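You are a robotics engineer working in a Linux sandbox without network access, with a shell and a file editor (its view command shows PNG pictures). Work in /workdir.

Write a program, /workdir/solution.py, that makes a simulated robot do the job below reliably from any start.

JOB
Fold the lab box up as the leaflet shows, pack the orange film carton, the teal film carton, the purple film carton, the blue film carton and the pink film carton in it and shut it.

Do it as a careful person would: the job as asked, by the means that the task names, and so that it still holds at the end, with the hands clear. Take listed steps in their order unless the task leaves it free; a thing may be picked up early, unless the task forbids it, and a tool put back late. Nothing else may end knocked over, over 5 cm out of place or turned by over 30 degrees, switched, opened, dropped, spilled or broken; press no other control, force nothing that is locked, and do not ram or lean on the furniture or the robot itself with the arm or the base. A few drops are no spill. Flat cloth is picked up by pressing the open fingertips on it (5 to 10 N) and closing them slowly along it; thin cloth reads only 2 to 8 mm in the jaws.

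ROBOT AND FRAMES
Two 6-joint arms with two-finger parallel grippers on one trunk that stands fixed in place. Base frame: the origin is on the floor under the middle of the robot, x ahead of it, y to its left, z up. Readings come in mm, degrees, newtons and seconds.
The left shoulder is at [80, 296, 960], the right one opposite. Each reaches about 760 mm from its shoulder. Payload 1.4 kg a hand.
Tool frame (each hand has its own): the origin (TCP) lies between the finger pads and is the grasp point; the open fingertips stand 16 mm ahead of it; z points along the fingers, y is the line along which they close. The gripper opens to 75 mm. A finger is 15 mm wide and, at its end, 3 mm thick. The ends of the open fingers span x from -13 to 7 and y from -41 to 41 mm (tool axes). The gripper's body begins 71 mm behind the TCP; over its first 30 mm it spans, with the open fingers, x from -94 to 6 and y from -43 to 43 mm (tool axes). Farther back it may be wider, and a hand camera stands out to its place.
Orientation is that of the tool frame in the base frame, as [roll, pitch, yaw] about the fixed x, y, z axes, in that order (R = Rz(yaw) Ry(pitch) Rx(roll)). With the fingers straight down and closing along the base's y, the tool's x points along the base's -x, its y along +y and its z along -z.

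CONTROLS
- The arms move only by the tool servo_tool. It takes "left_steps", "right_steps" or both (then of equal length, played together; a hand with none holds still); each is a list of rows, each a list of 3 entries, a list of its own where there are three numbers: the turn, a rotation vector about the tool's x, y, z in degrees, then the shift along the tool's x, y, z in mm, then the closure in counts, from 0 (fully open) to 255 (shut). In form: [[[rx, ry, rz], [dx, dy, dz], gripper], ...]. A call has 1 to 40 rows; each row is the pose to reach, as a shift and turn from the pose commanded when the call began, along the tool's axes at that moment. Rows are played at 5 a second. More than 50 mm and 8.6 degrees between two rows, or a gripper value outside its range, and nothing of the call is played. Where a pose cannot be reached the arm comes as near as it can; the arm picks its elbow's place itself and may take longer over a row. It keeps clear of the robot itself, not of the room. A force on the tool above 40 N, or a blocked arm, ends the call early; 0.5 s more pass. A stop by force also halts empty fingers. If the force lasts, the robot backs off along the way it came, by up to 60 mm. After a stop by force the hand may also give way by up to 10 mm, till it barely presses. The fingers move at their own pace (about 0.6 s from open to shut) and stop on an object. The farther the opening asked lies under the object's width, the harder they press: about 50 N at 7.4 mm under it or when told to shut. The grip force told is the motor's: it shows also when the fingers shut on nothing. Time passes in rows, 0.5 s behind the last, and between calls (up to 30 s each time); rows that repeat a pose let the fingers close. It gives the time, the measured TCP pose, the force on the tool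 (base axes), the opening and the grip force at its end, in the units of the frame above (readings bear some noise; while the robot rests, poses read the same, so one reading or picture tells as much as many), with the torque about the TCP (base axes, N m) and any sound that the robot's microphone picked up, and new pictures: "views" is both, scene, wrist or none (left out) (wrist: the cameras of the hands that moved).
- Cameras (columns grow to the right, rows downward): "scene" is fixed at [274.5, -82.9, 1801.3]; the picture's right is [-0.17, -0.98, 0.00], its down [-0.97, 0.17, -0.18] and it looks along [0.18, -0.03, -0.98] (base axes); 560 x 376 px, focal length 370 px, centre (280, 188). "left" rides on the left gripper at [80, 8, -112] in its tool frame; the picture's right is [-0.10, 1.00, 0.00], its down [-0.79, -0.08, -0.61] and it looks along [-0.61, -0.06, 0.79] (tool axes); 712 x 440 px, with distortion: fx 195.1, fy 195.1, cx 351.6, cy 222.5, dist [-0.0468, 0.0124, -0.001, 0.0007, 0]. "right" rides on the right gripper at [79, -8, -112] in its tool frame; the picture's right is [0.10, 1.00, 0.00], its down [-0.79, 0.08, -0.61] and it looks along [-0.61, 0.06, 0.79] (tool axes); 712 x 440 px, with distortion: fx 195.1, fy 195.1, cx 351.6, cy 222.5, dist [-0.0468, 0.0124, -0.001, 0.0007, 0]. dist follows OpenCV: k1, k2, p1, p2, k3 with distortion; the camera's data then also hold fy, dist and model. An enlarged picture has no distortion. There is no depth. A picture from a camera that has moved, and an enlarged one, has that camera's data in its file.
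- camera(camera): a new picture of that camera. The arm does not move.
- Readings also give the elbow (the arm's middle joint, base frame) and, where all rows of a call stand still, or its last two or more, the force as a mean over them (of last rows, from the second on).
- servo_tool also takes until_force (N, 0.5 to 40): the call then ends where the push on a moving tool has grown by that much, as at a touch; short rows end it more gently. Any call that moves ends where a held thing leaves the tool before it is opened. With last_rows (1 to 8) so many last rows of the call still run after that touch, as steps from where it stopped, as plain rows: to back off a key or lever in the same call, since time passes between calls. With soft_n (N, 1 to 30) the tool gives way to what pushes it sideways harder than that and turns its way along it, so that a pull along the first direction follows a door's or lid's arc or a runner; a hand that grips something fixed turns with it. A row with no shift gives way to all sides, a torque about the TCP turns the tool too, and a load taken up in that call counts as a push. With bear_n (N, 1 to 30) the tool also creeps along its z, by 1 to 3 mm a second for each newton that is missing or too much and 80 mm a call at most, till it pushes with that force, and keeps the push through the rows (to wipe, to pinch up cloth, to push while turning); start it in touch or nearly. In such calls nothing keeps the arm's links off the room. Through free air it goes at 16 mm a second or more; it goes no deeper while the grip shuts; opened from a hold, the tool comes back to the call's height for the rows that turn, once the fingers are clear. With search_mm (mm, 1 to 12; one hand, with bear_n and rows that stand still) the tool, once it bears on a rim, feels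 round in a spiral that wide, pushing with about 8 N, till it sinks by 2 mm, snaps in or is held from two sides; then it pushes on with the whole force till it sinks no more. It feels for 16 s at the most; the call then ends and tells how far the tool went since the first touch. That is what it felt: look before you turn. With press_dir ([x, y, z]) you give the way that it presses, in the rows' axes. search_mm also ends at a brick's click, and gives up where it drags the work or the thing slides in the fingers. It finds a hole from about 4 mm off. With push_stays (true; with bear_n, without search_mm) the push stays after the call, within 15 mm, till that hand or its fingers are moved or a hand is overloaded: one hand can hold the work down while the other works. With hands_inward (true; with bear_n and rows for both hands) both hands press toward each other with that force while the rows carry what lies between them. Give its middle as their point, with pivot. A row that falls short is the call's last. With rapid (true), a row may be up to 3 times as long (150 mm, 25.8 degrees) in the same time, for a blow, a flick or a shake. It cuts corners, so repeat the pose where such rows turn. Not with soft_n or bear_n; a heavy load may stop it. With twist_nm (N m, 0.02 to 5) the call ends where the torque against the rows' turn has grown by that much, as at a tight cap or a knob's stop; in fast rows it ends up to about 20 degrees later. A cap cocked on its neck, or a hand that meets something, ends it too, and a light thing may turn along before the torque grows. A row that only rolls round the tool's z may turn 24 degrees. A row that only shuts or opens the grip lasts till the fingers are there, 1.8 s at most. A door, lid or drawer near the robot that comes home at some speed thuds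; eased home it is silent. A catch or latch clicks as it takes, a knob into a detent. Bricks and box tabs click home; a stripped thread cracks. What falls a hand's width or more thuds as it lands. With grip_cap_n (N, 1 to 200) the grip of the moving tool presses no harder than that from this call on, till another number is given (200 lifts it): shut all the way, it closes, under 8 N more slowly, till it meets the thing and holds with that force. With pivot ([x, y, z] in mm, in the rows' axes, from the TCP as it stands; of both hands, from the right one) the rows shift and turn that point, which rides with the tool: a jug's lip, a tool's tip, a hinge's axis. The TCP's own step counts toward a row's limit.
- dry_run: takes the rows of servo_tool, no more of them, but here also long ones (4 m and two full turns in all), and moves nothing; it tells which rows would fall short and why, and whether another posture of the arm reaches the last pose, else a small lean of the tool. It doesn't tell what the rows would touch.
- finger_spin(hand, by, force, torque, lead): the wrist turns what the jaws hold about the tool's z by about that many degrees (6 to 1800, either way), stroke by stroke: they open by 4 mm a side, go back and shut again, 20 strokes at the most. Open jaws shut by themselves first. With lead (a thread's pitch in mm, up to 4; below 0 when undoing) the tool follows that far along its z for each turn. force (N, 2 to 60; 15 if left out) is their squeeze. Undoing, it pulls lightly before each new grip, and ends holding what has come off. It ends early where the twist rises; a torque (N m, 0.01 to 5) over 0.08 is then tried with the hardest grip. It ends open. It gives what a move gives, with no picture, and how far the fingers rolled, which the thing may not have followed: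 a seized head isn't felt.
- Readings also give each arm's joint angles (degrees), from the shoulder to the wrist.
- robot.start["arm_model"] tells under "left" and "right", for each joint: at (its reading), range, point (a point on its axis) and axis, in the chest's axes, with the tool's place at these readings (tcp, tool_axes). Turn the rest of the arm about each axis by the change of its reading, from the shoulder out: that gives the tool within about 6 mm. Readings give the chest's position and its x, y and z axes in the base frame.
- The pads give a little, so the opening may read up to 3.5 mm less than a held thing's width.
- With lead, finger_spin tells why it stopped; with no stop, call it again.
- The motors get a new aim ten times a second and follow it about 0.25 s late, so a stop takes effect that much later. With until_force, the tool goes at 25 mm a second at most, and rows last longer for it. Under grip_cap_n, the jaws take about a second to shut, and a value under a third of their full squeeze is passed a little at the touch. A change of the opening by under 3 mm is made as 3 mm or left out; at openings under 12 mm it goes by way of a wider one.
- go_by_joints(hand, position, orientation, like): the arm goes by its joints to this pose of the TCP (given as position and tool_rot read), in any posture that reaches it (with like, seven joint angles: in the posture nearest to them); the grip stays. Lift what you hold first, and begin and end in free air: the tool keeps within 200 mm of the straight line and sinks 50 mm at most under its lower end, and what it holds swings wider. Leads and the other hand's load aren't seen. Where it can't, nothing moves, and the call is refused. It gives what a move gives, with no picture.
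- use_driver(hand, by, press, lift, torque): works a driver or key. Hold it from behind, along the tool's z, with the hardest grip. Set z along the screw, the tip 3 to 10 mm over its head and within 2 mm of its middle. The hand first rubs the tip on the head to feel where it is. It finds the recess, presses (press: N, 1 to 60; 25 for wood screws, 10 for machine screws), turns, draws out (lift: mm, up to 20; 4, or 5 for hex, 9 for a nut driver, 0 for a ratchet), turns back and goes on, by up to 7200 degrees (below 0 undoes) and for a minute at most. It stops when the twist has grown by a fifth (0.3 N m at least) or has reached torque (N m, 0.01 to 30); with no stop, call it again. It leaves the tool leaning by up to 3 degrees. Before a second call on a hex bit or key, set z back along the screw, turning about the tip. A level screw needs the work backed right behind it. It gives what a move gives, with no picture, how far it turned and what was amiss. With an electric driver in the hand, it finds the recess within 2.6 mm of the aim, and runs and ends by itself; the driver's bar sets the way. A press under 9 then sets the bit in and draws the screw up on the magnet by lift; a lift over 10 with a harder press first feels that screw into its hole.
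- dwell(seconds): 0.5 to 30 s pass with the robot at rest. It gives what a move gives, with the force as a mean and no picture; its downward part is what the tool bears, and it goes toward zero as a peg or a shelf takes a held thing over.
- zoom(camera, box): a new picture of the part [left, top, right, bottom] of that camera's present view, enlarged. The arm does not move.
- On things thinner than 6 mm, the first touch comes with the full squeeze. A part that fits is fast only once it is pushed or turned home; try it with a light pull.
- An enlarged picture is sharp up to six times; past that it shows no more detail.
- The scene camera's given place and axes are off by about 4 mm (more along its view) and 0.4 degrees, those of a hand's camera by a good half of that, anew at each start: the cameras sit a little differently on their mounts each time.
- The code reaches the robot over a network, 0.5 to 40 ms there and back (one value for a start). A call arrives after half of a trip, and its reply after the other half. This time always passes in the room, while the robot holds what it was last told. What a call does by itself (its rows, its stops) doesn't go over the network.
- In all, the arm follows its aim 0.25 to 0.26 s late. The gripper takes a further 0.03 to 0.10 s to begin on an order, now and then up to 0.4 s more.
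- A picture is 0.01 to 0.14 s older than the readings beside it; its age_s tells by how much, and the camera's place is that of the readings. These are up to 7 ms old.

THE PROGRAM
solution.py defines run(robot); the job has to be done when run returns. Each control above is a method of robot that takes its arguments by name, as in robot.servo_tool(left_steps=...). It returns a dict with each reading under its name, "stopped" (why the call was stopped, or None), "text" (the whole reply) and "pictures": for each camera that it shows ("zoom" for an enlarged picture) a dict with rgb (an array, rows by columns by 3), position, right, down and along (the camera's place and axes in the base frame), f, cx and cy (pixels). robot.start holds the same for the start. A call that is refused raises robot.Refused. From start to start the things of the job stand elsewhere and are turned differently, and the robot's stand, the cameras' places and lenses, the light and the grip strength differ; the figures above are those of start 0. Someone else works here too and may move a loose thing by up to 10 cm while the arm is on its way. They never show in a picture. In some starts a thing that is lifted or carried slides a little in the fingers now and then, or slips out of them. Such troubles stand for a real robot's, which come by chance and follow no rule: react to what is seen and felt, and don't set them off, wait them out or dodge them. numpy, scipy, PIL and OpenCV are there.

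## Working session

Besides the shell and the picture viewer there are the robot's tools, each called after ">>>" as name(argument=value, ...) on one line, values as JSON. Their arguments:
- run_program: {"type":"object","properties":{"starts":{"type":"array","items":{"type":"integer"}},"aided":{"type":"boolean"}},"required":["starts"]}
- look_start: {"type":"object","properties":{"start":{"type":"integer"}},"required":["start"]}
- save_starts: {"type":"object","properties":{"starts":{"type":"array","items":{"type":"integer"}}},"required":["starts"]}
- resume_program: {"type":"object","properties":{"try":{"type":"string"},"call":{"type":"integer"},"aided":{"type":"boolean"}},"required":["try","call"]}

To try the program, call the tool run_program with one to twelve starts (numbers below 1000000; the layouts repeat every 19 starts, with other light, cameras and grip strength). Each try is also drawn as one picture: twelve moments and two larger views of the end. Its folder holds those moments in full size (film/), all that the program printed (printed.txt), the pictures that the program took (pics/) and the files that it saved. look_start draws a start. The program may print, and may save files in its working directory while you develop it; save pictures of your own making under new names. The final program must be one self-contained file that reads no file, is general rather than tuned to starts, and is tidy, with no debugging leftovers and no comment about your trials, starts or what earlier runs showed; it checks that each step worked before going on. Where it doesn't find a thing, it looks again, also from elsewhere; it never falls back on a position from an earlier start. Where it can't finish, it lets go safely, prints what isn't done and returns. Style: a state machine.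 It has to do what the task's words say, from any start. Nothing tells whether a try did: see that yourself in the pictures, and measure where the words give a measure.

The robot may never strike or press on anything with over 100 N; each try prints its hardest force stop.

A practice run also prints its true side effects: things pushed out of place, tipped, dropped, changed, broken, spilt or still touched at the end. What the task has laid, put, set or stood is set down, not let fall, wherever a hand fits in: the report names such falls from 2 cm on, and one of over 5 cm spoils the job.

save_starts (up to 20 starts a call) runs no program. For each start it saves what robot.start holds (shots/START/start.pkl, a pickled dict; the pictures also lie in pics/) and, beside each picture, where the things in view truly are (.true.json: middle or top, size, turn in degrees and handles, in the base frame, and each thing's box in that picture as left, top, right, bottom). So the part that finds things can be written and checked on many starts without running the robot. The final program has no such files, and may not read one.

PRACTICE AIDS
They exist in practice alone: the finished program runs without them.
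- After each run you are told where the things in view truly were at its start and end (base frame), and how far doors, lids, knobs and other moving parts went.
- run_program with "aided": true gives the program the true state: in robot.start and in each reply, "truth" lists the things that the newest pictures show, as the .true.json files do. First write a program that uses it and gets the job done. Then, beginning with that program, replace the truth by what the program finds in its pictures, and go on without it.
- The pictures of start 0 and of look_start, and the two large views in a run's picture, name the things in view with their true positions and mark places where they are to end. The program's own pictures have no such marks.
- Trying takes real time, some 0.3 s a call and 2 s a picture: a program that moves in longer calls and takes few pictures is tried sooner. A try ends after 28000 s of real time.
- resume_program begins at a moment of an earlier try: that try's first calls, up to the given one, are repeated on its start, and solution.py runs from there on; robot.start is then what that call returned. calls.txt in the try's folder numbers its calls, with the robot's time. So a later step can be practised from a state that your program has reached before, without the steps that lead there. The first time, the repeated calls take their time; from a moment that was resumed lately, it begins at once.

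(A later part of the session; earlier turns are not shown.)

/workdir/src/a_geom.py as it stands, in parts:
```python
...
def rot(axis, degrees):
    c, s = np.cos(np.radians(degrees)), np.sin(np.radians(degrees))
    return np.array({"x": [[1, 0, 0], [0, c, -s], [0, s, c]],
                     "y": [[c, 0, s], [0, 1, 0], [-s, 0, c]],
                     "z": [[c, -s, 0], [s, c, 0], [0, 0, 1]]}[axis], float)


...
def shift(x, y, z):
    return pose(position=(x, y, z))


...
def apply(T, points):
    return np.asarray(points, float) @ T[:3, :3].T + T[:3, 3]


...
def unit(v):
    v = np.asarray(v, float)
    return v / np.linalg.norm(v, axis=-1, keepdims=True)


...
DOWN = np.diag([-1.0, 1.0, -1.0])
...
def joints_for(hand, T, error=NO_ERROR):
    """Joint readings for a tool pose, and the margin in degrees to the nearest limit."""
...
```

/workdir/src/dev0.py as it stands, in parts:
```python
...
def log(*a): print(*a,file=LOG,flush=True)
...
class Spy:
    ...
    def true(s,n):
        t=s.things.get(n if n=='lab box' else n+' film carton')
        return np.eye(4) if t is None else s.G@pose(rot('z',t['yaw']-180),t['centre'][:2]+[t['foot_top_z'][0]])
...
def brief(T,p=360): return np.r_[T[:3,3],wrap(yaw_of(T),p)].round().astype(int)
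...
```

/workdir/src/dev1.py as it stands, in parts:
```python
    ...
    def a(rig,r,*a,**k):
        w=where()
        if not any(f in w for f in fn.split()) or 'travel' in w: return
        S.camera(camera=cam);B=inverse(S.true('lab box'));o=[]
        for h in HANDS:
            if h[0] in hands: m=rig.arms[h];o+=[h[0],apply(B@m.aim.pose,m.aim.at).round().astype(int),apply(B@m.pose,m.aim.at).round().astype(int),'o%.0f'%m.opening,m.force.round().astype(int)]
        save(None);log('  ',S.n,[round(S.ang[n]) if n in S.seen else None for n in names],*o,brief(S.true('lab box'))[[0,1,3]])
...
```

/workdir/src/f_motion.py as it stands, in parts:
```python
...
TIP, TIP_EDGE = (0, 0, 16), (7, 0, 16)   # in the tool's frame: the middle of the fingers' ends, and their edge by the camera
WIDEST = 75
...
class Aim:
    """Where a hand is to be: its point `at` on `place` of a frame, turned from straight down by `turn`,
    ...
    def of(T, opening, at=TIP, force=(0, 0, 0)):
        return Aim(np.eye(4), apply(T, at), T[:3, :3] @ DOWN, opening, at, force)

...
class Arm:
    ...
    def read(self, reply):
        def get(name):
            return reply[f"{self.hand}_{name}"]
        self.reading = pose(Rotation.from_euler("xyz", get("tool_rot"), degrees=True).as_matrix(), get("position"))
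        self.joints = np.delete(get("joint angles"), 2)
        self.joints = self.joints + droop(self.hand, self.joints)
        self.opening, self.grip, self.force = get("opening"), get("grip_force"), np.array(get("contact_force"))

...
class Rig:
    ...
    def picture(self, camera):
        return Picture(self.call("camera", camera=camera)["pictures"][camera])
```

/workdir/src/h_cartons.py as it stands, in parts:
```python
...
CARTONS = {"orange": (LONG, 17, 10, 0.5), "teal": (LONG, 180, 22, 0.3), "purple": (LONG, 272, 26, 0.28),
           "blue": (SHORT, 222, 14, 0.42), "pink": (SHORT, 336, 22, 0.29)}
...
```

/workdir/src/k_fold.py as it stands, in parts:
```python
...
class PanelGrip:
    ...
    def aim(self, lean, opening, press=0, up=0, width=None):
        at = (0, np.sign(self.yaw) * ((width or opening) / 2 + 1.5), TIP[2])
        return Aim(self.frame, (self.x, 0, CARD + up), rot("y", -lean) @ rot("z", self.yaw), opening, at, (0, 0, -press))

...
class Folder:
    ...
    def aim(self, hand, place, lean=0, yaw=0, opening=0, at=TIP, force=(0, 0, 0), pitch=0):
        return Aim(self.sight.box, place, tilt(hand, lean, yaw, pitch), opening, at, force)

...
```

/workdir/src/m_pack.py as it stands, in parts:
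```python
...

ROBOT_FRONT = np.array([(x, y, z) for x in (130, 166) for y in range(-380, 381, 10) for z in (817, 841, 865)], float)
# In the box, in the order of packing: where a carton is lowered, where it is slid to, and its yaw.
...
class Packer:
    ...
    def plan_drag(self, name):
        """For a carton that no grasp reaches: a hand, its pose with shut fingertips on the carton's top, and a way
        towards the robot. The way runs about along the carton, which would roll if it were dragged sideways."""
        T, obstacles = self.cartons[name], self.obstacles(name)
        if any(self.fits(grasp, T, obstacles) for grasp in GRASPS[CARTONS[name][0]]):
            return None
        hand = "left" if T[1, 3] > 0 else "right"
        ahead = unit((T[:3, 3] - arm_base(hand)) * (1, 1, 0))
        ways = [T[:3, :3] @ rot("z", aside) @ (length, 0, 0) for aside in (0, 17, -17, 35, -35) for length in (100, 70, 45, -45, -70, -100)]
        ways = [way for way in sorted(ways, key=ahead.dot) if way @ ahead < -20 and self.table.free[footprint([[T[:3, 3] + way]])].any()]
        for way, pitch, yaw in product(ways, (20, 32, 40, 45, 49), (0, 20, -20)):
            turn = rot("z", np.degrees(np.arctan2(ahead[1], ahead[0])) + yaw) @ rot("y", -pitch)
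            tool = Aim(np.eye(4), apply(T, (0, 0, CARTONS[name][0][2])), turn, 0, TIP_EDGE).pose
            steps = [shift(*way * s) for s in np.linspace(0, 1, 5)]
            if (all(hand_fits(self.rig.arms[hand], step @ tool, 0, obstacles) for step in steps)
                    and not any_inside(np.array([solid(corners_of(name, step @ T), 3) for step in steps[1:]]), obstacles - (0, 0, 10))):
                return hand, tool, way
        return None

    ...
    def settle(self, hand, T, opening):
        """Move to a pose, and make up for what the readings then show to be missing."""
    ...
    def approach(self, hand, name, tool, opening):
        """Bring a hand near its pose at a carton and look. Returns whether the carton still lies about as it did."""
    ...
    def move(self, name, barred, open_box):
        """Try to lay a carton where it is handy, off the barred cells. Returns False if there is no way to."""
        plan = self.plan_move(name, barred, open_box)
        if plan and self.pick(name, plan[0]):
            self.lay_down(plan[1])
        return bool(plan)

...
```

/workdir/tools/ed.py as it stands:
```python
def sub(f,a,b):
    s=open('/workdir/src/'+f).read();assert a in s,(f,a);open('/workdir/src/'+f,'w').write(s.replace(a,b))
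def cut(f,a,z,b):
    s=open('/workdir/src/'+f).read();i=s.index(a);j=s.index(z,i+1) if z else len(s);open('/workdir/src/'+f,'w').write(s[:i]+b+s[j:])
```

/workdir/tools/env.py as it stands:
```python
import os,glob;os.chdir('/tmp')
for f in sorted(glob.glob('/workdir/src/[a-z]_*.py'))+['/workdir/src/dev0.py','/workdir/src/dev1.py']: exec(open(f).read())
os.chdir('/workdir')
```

View /workdir/runs/108_start19/film.png

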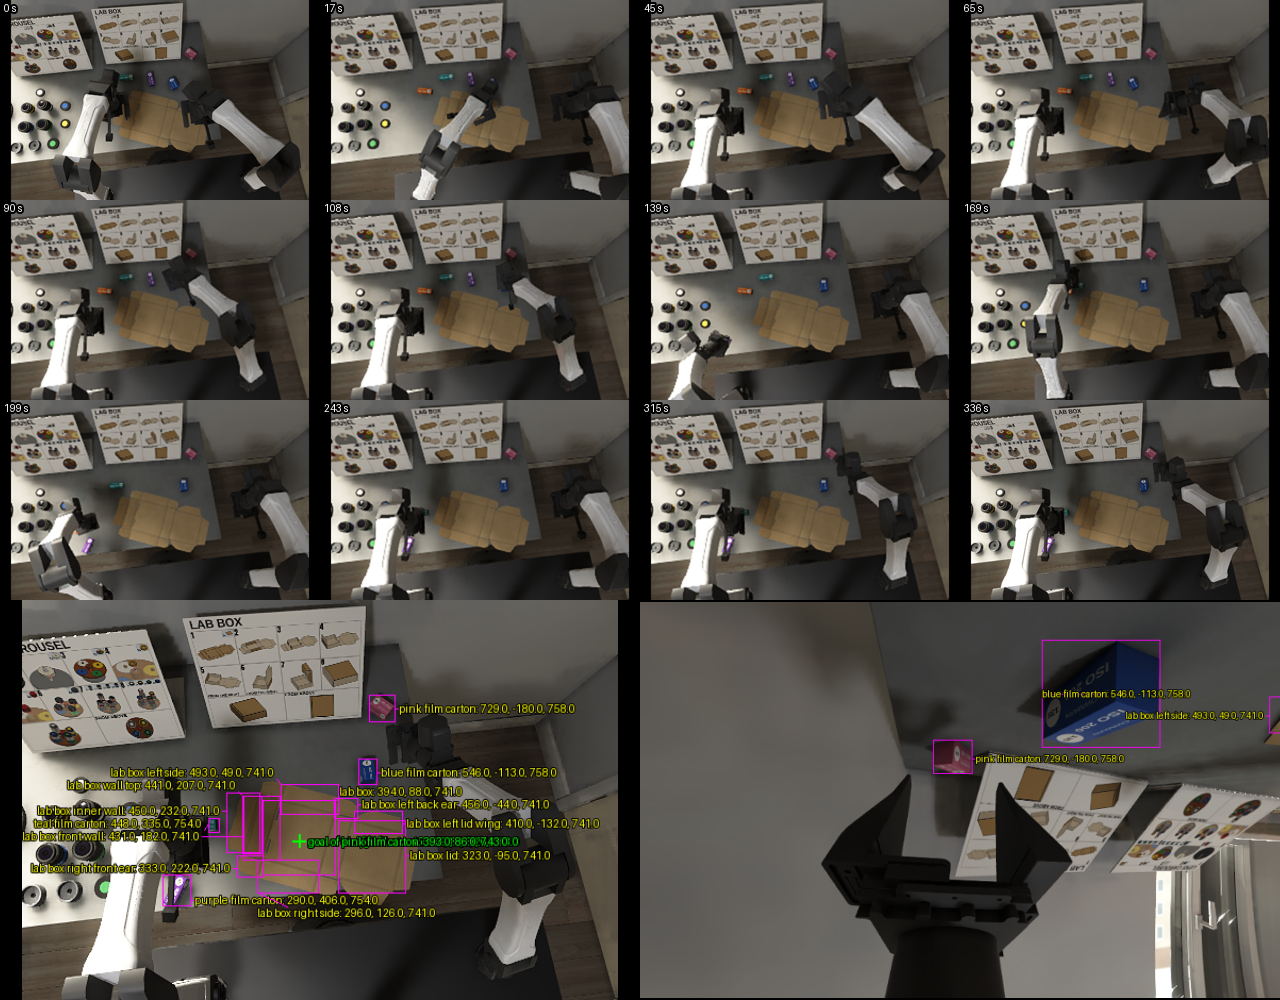

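```bash
cd /workdir; sed -n 11,14p src/dev1.py | cut -c1-200; sed -i 's/for y in range(-380, 381, 10)/for y in range(-600, 601, 10)/' src/m_pack.py; cat > src/x2.py <<'E'
def go(tag):
    P=JOB.packer;rig=JOB.rig;name='pink';hand,tool,way=P.plan_drag(name);a=rig.arms[hand];planned=P.cartons[name];ims=[]
    log(a.error,Rotation.from_matrix(tool[:3,:3]@DOWN).as_euler('xyz',degrees=True),joints_for(hand,tool,a.error))
    def on(s, up, press=0, pull=0): return Aim.of(shift(*way * s + (0, 0, up)) @ tool, 0, TIP_EDGE, pull * unit(way) - (0, 0, press))
    P.approach(hand,name,tool,WIDEST)
    tool = shift(*(P.cartons[name] - planned)[:3, 3]) @ tool
    tool = P.settle(hand, on(0, 15).pose, 0) @ tool
    for k in ((0,15),(0,-3),(0,-3,2),(0,-3,4),(.1,-3,4,2),(.3,-3,4,2)):
        rig.move(hand,on(*k),pace=4);p=rig.picture(hand);log(k,apply(a.aim.pose,TIP_EDGE),apply(a.pose,TIP_EDGE),a.joints,a.force,brief(S.true(name)))
        ims.append(cv2.resize(np.clip(p.rgb[100:260,270:440,::-1]*1.6,0,255).astype(np.uint8),None,fx=2,fy=2))
    cv2.imwrite('m.png',np.vstack([np.hstack(ims[:3]),np.hstack(ims[3:])]))
E
./mk 'FROM="108_start19@173"' x2
```

```text
def bodygap(a):
    k=_J<5;a=a[k];r=_X[k,3]
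    return min((np.hypot(np.maximum(a[:,0]-163,0),np.maximum(abs(a[:,2]-841)-21,0))-r).min(),(np.hypot(a[:,0]-60,abs(a[:,1])-300)-60-r)[_J[k]<3].min())
def loaded(h,T,F,at=(0,0,16)):
```

>>> resume_program(try="108_start19", call=173, aided=true)

```text
start 19: the program ran to its end; ended at 278 s after 20 calls; force stops 1, the hardest at 40 N; side effects: none; picture: runs/109_start19/film.png
truly, at the start (base frame, mm): lab box middle [394.0, 88.0, 741.0], turned 159.0 degrees; orange film carton middle [564.0, 309.0, 754.0], turned -103.0 degrees; lab box inside top [393.0, 86.0, 743.0], turned 159.0 degrees; teal film carton middle [631.0, 189.0, 754.0], turned -91.0 degrees; purple film carton middle [604.0, 58.0, 754.0], turned 5.0 degrees; blue film carton middle [562.0, -58.0, 758.0], turned 20.0 degrees; pink film carton middle [727.0, -180.0, 758.0], turned 44.0 degrees; lab box lid middle [323.0, -95.0, 741.0], turned to -0.0 degrees (shut 90.0, open 0.0); lab box right front ear middle [333.0, 222.0, 741.0], turned to -0.0 degrees (shut 90.0, open 0.0); lab box front wall middle [431.0, 182.0, 741.0], turned to -0.0 degrees (shut 90.0, open 0.0); lab box wall top middle [441.0, 207.0, 741.0], turned to -0.0 degrees (shut 90.0, open 0.0); lab box lid flap middle [290.0, -180.0, 741.0], turned to 0.0 degrees (shut 90.0, open 0.0); lab box inner wall middle [450.0, 232.0, 741.0], turned to 0.0 degrees (shut 90.0, open 0.0); lab box right lid wing middle [233.0, -63.0, 741.0], turned to 0.0 degrees (shut 90.0, open 0.0); lab box left lid wing middle [410.0, -132.0, 741.0], turned to 0.0 degrees (shut 90.0, open 0.0); lab box back wall middle [357.0, -6.0, 741.0], turned to -0.0 degrees (shut 90.0, open 0.0)
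truly, at the end (base frame, mm): lab box middle [394.0, 88.0, 741.0], turned 159.0 degrees; orange film carton middle [363.0, 420.0, 754.0], turned 105.0 degrees; lab box inside top [393.0, 86.0, 743.0], turned 159.0 degrees; teal film carton middle [448.0, 335.0, 754.0], turned 91.0 degrees; purple film carton middle [290.0, 406.0, 754.0], turned -29.0 degrees; blue film carton middle [546.0, -113.0, 758.0], turned -1.0 degrees; pink film carton middle [727.0, -180.0, 758.0], turned 45.0 degrees; lab box right front ear middle [333.0, 222.0, 741.0], turned to -0.0 degrees (shut 90.0, open 0.0); lab box inner wall middle [450.0, 232.0, 741.0], turned to 0.0 degrees (shut 90.0, open 0.0); lab box wall top middle [441.0, 207.0, 741.0], turned to -0.0 degrees (shut 90.0, open 0.0); lab box left back ear middle [456.0, -44.0, 741.0], turned to 0.0 degrees (shut 90.0, open 0.0); lab box front wall middle [431.0, 182.0, 741.0], turned to -0.0 degrees (shut 90.0, open 0.0); lab box left lid wing middle [410.0, -132.0, 741.0], turned to 0.0 degrees (shut 90.0, open 0.0); lab box right side middle [296.0, 126.0, 741.0], turned to -0.0 degrees (shut 90.0, open 0.0); lab box left side middle [493.0, 49.0, 741.0], turned to -0.0 degrees (shut 90.0, open 0.0); leaflet middle [817.0, 84.0, 873.0], turned -92.0 degrees
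truly, parts that move: lab box lid turns from 90 (shut) to 0 (open) degrees: -0 at the start, -0 to -0 on the way, -0 at the end; lab box right front ear turns from 90 (shut) to 0 (open) degrees: -0 at the start, -0 to -0 on the way, -0 at the end; lab box front wall turns from 90 (shut) to 0 (open) degrees: -0 at the start, -0 to -0 on the way, -0 at the end; lab box wall top turns from 90 (shut) to 0 (open) degrees: -0 at the start, -0 to -0 on the way, -0 at the end; lab box lid flap turns from 90 (shut) to 0 (open) degrees: 0 at the start, 0 to 0 on the way, 0 at the end; lab box inner wall turns from 90 (shut) to 0 (open) degrees: 0 at the start, 0 to 0 on the way, 0 at the end; lab box right lid wing turns from 90 (shut) to 0 (open) degrees: 0 at the start, 0 to 0 on the way, 0 at the end; lab box left lid wing turns from 90 (shut) to 0 (open) degrees: 0 at the start, 0 to 0 on the way, 0 at the end
```

```bash
cd /workdir; cat runs/109*/log.txt | cut -c1-220; cp runs/109*/m.png view/m.png
```

```text
[-0.2 -1.4  0.3 -3.  -1.5 -0.5 -8.6 -2.3 -0.8] [  0.  -49.   10.2] (array([10.5, 74.8, 41.7, 18.6, 91.5,  0.5]), np.float64(16.28981780475137))
(0, 15) [ 727.7 -176.9  792. ] [ 731.1 -177.2  800.2] [10.7 75.1 36.5 22.3 91.8  0.4] [-9.8 -0.8  1.5] [ 727 -180  740 -136]
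(0, -3) [ 727.7 -176.9  774. ] [ 727.8 -175.5  779.7] [10.8 77.1 36.4 21.6 91.6  0.9] [-1.3 -0.5  1.3] [ 727 -180  740 -136]
(0, -3, 2) [ 727.7 -176.9  774. ] [ 724.9 -179.3  770.9] [10.6 77.3 37.6 20.9 91.8  0.7] [-1.3  0.7  2.1] [ 727 -180  740 -136]
(0, -3, 4) [ 727.7 -176.9  774. ] [ 724.3 -175.3  770.4] [10.9 77.4 37.5 20.9 91.6  0.5] [-9.3 -0.9  4.2] [ 727 -180  740 -136]
(0.1, -3, 4, 2) [ 717.8 -178.1  774. ] [ 714.9 -179.7  768.9] [10.7 74.4 43.6 18.4 91.7  0.8] [8.2 0.7 3.9] [ 727 -180  740 -136]
(0.3, -3, 4, 2) [ 697.9 -180.6  774. ] [ 681.4 -182.9  757.7] [11.  67.3 58.8 12.9 91.9  1.2] [ 1.9 -0.4 -0.1] [ 727 -180  740 -135]
END 193 t=277
```

View /workdir/view/m.png

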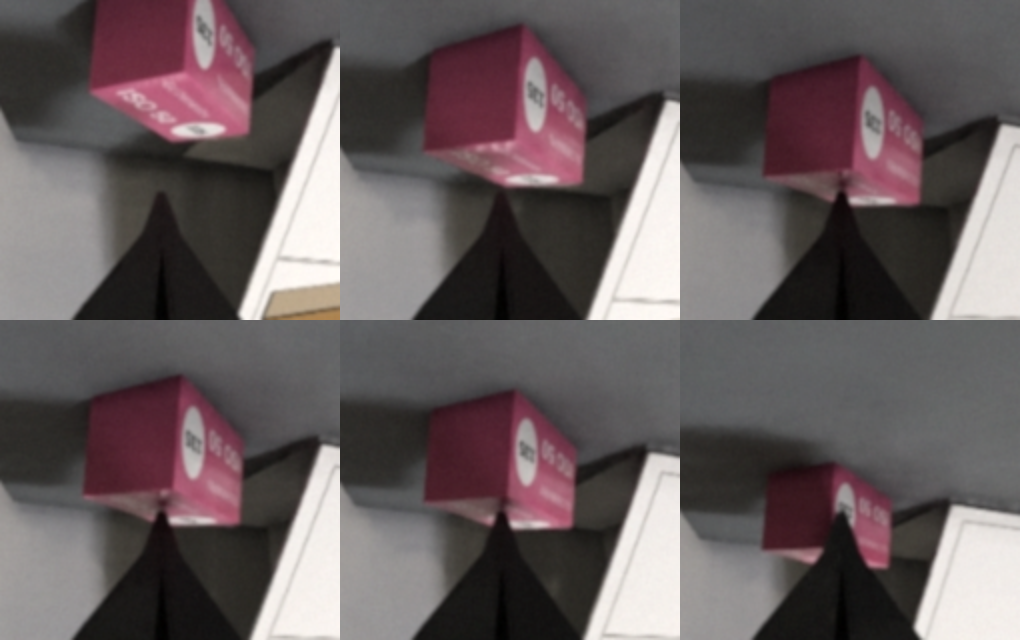

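```bash
cd /workdir; cat > src/x2.py <<'E'
def go(tag):
    P=JOB.packer;rig=JOB.rig;hand='right';a=rig.arms[hand]
    def on(s, up, press=0, pull=0): return Aim.of(shift(*way * s + (0, 0, up)) @ tool, op, TIP_EDGE, pull * unit(way) - (0, 0, press))
    for name,pitch,F,op in (('pink',49,9,0),('pink',49,5,12),('pink',46,5,0),('pink',43,5,0),('pink',40,5,0)):
        def mk(): return Aim(np.eye(4),apply(P.cartons[name],(0,0,37)),rot('z',10)@rot('y',-pitch),0,TIP_EDGE).pose
        way=np.array([-18,-8.,0]);P.approach(hand,name,mk(),WIDEST);tool=mk();b=brief(S.true(name))
        tool = P.settle(hand, on(0, 15).pose, 0) @ tool
        rig.move(hand,on(0,-3),on(0,-3,2),on(0,-3,F),on(.3,-3,F,F/2),on(1,-3,F,F/2),on(1,0),on(1,20),pace=4);rig.picture(hand)
        log(pitch,F,op,joints_for(hand,tool,a.error)[1].round(),b,brief(S.true(name))-b)
E
./mk 'FROM="108_start19@173"' x2; grep -n "FINGER" src/*_*.py | head -3; grep -n "JOINT_RANGE =" src/a_geom.py
```

```text
src/a_geom.py:75:SHOULDER, UPPER_ARM, FOREARM, ELBOW_SET, WRIST, HAND, FINGER_SET = 20, 264, 245, 60, 74.2, 166.1, 44
src/a_geom.py:99:             ("x", -s, q[4] - 90, (0, 0, 0)), ("z", -s, q[5], (FINGER_SET, 0, HAND))]
src/a_geom.py:122:    wrist = apply(T, (-FINGER_SET, 0, -HAND)) - base
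76:JOINT_RANGE = np.array([[-148, 173], [-88, 118], [2, 175], [-88, 88], [2, 178], [-118, 118]], float)
```

>>> resume_program(try="108_start19", call=173, aided=true)

```text
start 19: the program ran to its end; ended at 315 s after 42 calls; force stops 0; side effects: none; picture: runs/110_start19/film.png
truly, at the start (base frame, mm): lab box middle [394.0, 88.0, 741.0], turned 159.0 degrees; orange film carton middle [564.0, 309.0, 754.0], turned -103.0 degrees; lab box inside top [393.0, 86.0, 743.0], turned 159.0 degrees; teal film carton middle [631.0, 189.0, 754.0], turned -91.0 degrees; purple film carton middle [604.0, 58.0, 754.0], turned 5.0 degrees; blue film carton middle [562.0, -58.0, 758.0], turned 20.0 degrees; pink film carton middle [727.0, -180.0, 758.0], turned 44.0 degrees; lab box lid middle [323.0, -95.0, 741.0], turned to -0.0 degrees (shut 90.0, open 0.0); lab box right front ear middle [333.0, 222.0, 741.0], turned to -0.0 degrees (shut 90.0, open 0.0); lab box front wall middle [431.0, 182.0, 741.0], turned to -0.0 degrees (shut 90.0, open 0.0); lab box wall top middle [441.0, 207.0, 741.0], turned to -0.0 degrees (shut 90.0, open 0.0); lab box lid flap middle [290.0, -180.0, 741.0], turned to 0.0 degrees (shut 90.0, open 0.0); lab box inner wall middle [450.0, 232.0, 741.0], turned to 0.0 degrees (shut 90.0, open 0.0); lab box right lid wing middle [233.0, -63.0, 741.0], turned to 0.0 degrees (shut 90.0, open 0.0); lab box left lid wing middle [410.0, -132.0, 741.0], turned to 0.0 degrees (shut 90.0, open 0.0); lab box back wall middle [357.0, -6.0, 741.0], turned to -0.0 degrees (shut 90.0, open 0.0)
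truly, at the end (base frame, mm): lab box middle [394.0, 88.0, 741.0], turned 159.0 degrees; orange film carton middle [363.0, 420.0, 754.0], turned 105.0 degrees; lab box inside top [393.0, 86.0, 743.0], turned 159.0 degrees; teal film carton middle [448.0, 335.0, 754.0], turned 91.0 degrees; purple film carton middle [290.0, 406.0, 754.0], turned -29.0 degrees; blue film carton middle [546.0, -113.0, 758.0], turned -1.0 degrees; pink film carton middle [699.0, -191.0, 758.0], turned 43.0 degrees; lab box right front ear middle [333.0, 222.0, 741.0], turned to -0.0 degrees (shut 90.0, open 0.0); lab box inner wall middle [450.0, 232.0, 741.0], turned to 0.0 degrees (shut 90.0, open 0.0); lab box wall top middle [441.0, 207.0, 741.0], turned to -0.0 degrees (shut 90.0, open 0.0); lab box front wall middle [431.0, 182.0, 741.0], turned to -0.0 degrees (shut 90.0, open 0.0); lab box right side middle [296.0, 126.0, 741.0], turned to -0.0 degrees (shut 90.0, open 0.0); lab box left back ear middle [456.0, -44.0, 741.0], turned to 0.0 degrees (shut 90.0, open 0.0); lab box left lid wing middle [410.0, -132.0, 741.0], turned to 0.0 degrees (shut 90.0, open 0.0); leaflet middle [817.0, 84.0, 873.0], turned -92.0 degrees; yellow-dotted cap middle [415.0, 525.0, 746.0], turned 90.0 degrees
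truly, parts that move: lab box lid turns from 90 (shut) to 0 (open) degrees: -0 at the start, -0 to -0 on the way, -0 at the end; lab box right front ear turns from 90 (shut) to 0 (open) degrees: -0 at the start, -0 to -0 on the way, -0 at the end; lab box front wall turns from 90 (shut) to 0 (open) degrees: -0 at the start, -0 to -0 on the way, -0 at the end; lab box wall top turns from 90 (shut) to 0 (open) degrees: -0 at the start, -0 to -0 on the way, -0 at the end; lab box lid flap turns from 90 (shut) to 0 (open) degrees: 0 at the start, 0 to 0 on the way, 0 at the end; lab box inner wall turns from 90 (shut) to 0 (open) degrees: 0 at the start, 0 to 0 on the way, 0 at the end; lab box right lid wing turns from 90 (shut) to 0 (open) degrees: 0 at the start, 0 to 0 on the way, 0 at the end; lab box left lid wing turns from 90 (shut) to 0 (open) degrees: 0 at the start, 0 to 0 on the way, 0 at the end
```

```bash
cd /workdir; grep -v TIGHT runs/110*/log.txt | cut -c1-180
```

```text
49 9 0 14.0 [ 727 -180  740 -136] [ 3  2  0 -1]
49 5 12 15.0 [ 730 -178  740 -137] [0 0 0 0]
46 5 0 -3.0 [ 730 -178  740 -137] [-7 -1  0  0]
43 5 0 -24.0 [ 723 -179  740 -137] [-12  -8   0   0]
40 5 0 -23.0 [ 711 -187  740 -137] [-12  -4   0   0]
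END 215 t=314
```

```bash
cd /workdir; sed -n 72,150p src/a_geom.py
```

```text
DOWN = np.diag([-1.0, 1.0, -1.0])
SHOULDER, UPPER_ARM, FOREARM, ELBOW_SET, WRIST, HAND, FINGER_SET = 20, 264, 245, 60, 74.2, 166.1, 44
JOINT_RANGE = np.array([[-148, 173], [-88, 118], [2, 175], [-88, 88], [2, 178], [-118, 118]], float)
NO_ERROR = np.zeros(9)   # an arm's errors: by how much each joint angle and the base's place differ from the readings


def other_hand(hand):
    return "right" if hand == "left" else "left"


def arm_base(hand):
    return np.array([60.0, 300.0 * SIDE[hand], 960.0])


def base_error(hand, q, error):
    """The error of the base's place. It fades as the elbow straightens."""
    outward = abs(error[6:] @ rot("z", -SIDE[hand] * q[0])[:, 0])
    return error[6:] * min(max(q[2] - 14, 1) / (4 * outward + 0.1), 1)


def chain(hand, q, error=NO_ERROR):
    """The tool's pose, and a point and the axis of each joint."""
    s, q = SIDE[hand], q + error[:6]
    links = [("z", -s, q[0], (SHOULDER, 0, 0)), ("y", 1, q[1], (0, 0, UPPER_ARM)),
             ("y", 1, q[2], (-ELBOW_SET, 0, FOREARM)), ("y", 1, q[3], (0, 0, WRIST)),
             ("x", -s, q[4] - 90, (0, 0, 0)), ("z", -s, q[5], (FINGER_SET, 0, HAND))]
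    R, p, points, axes = np.eye(3), arm_base(hand) + base_error(hand, q, error), [], []
    for axis, sign, angle, link in links:
        points.append(p)
        axes.append(sign * R[:, "xyz".index(axis)])
        R = R @ rot(axis, sign * angle)
        p = p + R @ link
    return pose(R, p), np.array(points), np.array(axes)


def forward(hand, q, error=NO_ERROR):
    return chain(hand, q, error)[0]


def droop(hand, q):
    """Degrees by which each joint gives under the arm's weight, unseen by its motor."""
    T, points, axes = chain(hand, q)
    return -np.cross(axes, (T[:3, 3] + points[4]) / 2 - points)[:, 2] / 300 * (0, 0.7, 0.5, 1.3, 1.0, 0)


def solve_arm(hand, T, base):
    """Joint angles for a tool pose, and the margin in degrees to a stretched elbow."""
    s = SIDE[hand]
    wrist = apply(T, (-FINGER_SET, 0, -HAND)) - base
    heading = np.degrees(np.arctan2(wrist[1], wrist[0]))
    M = rot("z", -heading) @ T[:3, :3]
    pitch = np.arctan2(M[0, 2], M[2, 2])
    lean = np.degrees(-np.arcsin(np.clip(M[1, 2], -1, 1)))
    roll = np.degrees(np.arctan2(M[1, 0], M[1, 1]))
    out = np.hypot(wrist[0], wrist[1]) - SHOULDER - WRIST * np.sin(pitch)
    up = wrist[2] - WRIST * np.cos(pitch)
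    fore = np.hypot(FOREARM, ELBOW_SET)
    cosine = (out ** 2 + up ** 2 - UPPER_ARM ** 2 - fore ** 2) / (2 * UPPER_ARM * fore)
    bend = np.arccos(np.clip(cosine, -1, 1))
    q2 = np.arctan2(out, up) - np.arctan2(fore * np.sin(bend), UPPER_ARM + fore * np.cos(bend))
    q3 = bend + np.arctan2(ELBOW_SET, FOREARM)
    q = np.array([-s * heading, np.degrees(q2), np.degrees(q3), wrap(np.degrees(pitch - q2 - q3)),
                  90 - s * lean, -s * roll])
    return q, np.degrees(bend) - 12 - 200 * max(cosine - 1, 0)


def joints_for(hand, T, error=NO_ERROR):
    """Joint readings for a tool pose, and the margin in degrees to the nearest limit."""
    offset = error[6:]
    for _ in range(4):
        q, stretch = solve_arm(hand, T, arm_base(hand) + offset)
        change = base_error(hand, q, error) - offset
        if not change.any():
            break
        offset = offset + 0.85 * change
    q = q - error[:6]
    return q, min((q - JOINT_RANGE[:, 0]).min(), (JOINT_RANGE[:, 1] - q).min(), stretch)
```

```bash
cd /workdir; cat > /tmp/e.py <<'E'
exec(open('/workdir/tools/ed.py').read())
sub('m_pack.py',"for way, pitch, yaw in product(ways, (20, 32, 40, 45, 49), (0, 20, -20)):","for way, (pitch, nearer), yaw in product(ways, ((20, 0), (32, 0), (40, 0), (42, 8), (43, 16), (45, 16)), (0, 20, -20)):")
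sub('m_pack.py',"            tool = Aim(np.eye(4), apply(T, (0, 0, CARTONS[name][0][2])), turn, 0, TIP_EDGE).pose\n","""            spot = apply(T, (nearer * np.sign(way @ T[:3, 0]), 0, CARTONS[name][0][2]))
            tool = Aim(np.eye(4), spot, turn, 0, TIP_EDGE).pose
""")
E
python3 /tmp/e.py; python3 tools/dry.py full 0 2 4 11 2>&1 | cut -c1-700; ./mk 'FATAL=False;PICKS=30'
```

```text
0 bl:r28 te:l51 pu:l28 DRAG pi[-99. -16.] pi:r28 or:l0 te:l0 pu:l0 bl:r15 pi:r0 TROUBLE the lid does not stay shut 7s
     fold_ears>hold>travel>_play {'BOX': 1}
     roll_front_wall>roll_front>persist {'body': -15}
     roll_front_wall>press_tabs>clasp>persist {'body': -4}
     crease_lid>carry>inspect>travel>_play {'BOX': 1}
2 or:l15 pu:l65 bl:r15 DRAG te[-50.  87.] te:l27 pu:l15 DRAG pi[-99. -12.] pi:r28 or:l0 te:l0 pu:l0 bl:r0 pi:r0 TROUBLE the lid does not stay shut 7s
     fold_ears>hold>travel>_play {'BOX': 1}
     roll_front_wall>roll_front>persist {'body': -15}
     roll_front_wall>press_tabs>clasp>persist {'body': -4}
     crease_lid>carry>inspect>travel>_play {'BOX': 1}
4 or:l15 pu:l15 bl:r15 pi:r0 te:l28 or:l0 te:l0 pu:l0 bl:r0 pi:r0 TROUBLE the lid does not stay shut 7s
     fold_ears>hold>travel>_play {'BOX': 1}
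     roll_front_wall>roll_front>persist {'body': -15}
     roll_front_wall>press_tabs>clasp>persist {'body': -4}
     crease_lid>carry>inspect>travel>_play {'BOX': 1}
11 bl:r0 pi:r0 or:l65 te:l15 or:l0 te:l0 pu:l15 bl:r0 pi:r0 TROUBLE the lid does not stay shut 7s
     fold_ears>hold>travel>_play {'BOX': 1}
     roll_front_wall>roll_front>persist {'body': -15}
     roll_front_wall>press_tabs>clasp>persist {'body': -4}
     crease_lid>carry>inspect>travel>_play {'BOX': 1}
[(-360, 245, 293), (-320, 245, 293), (-240, 227, 469), (-200, 226, 484), (-160, 224, 499), (-120, 211, 487), (-80, 213, 492), (-40, 310, 528), (0, 210, 520), (40, 210, 511), (80, 299, 499), (120, 299, 417), (160, 299, 409), (200, 302, 409), (240, 302, 419), (280, 298, 407), (320, 297, 407), (360, 297, 406)] -359.5889448140526 352.2081528017131
```

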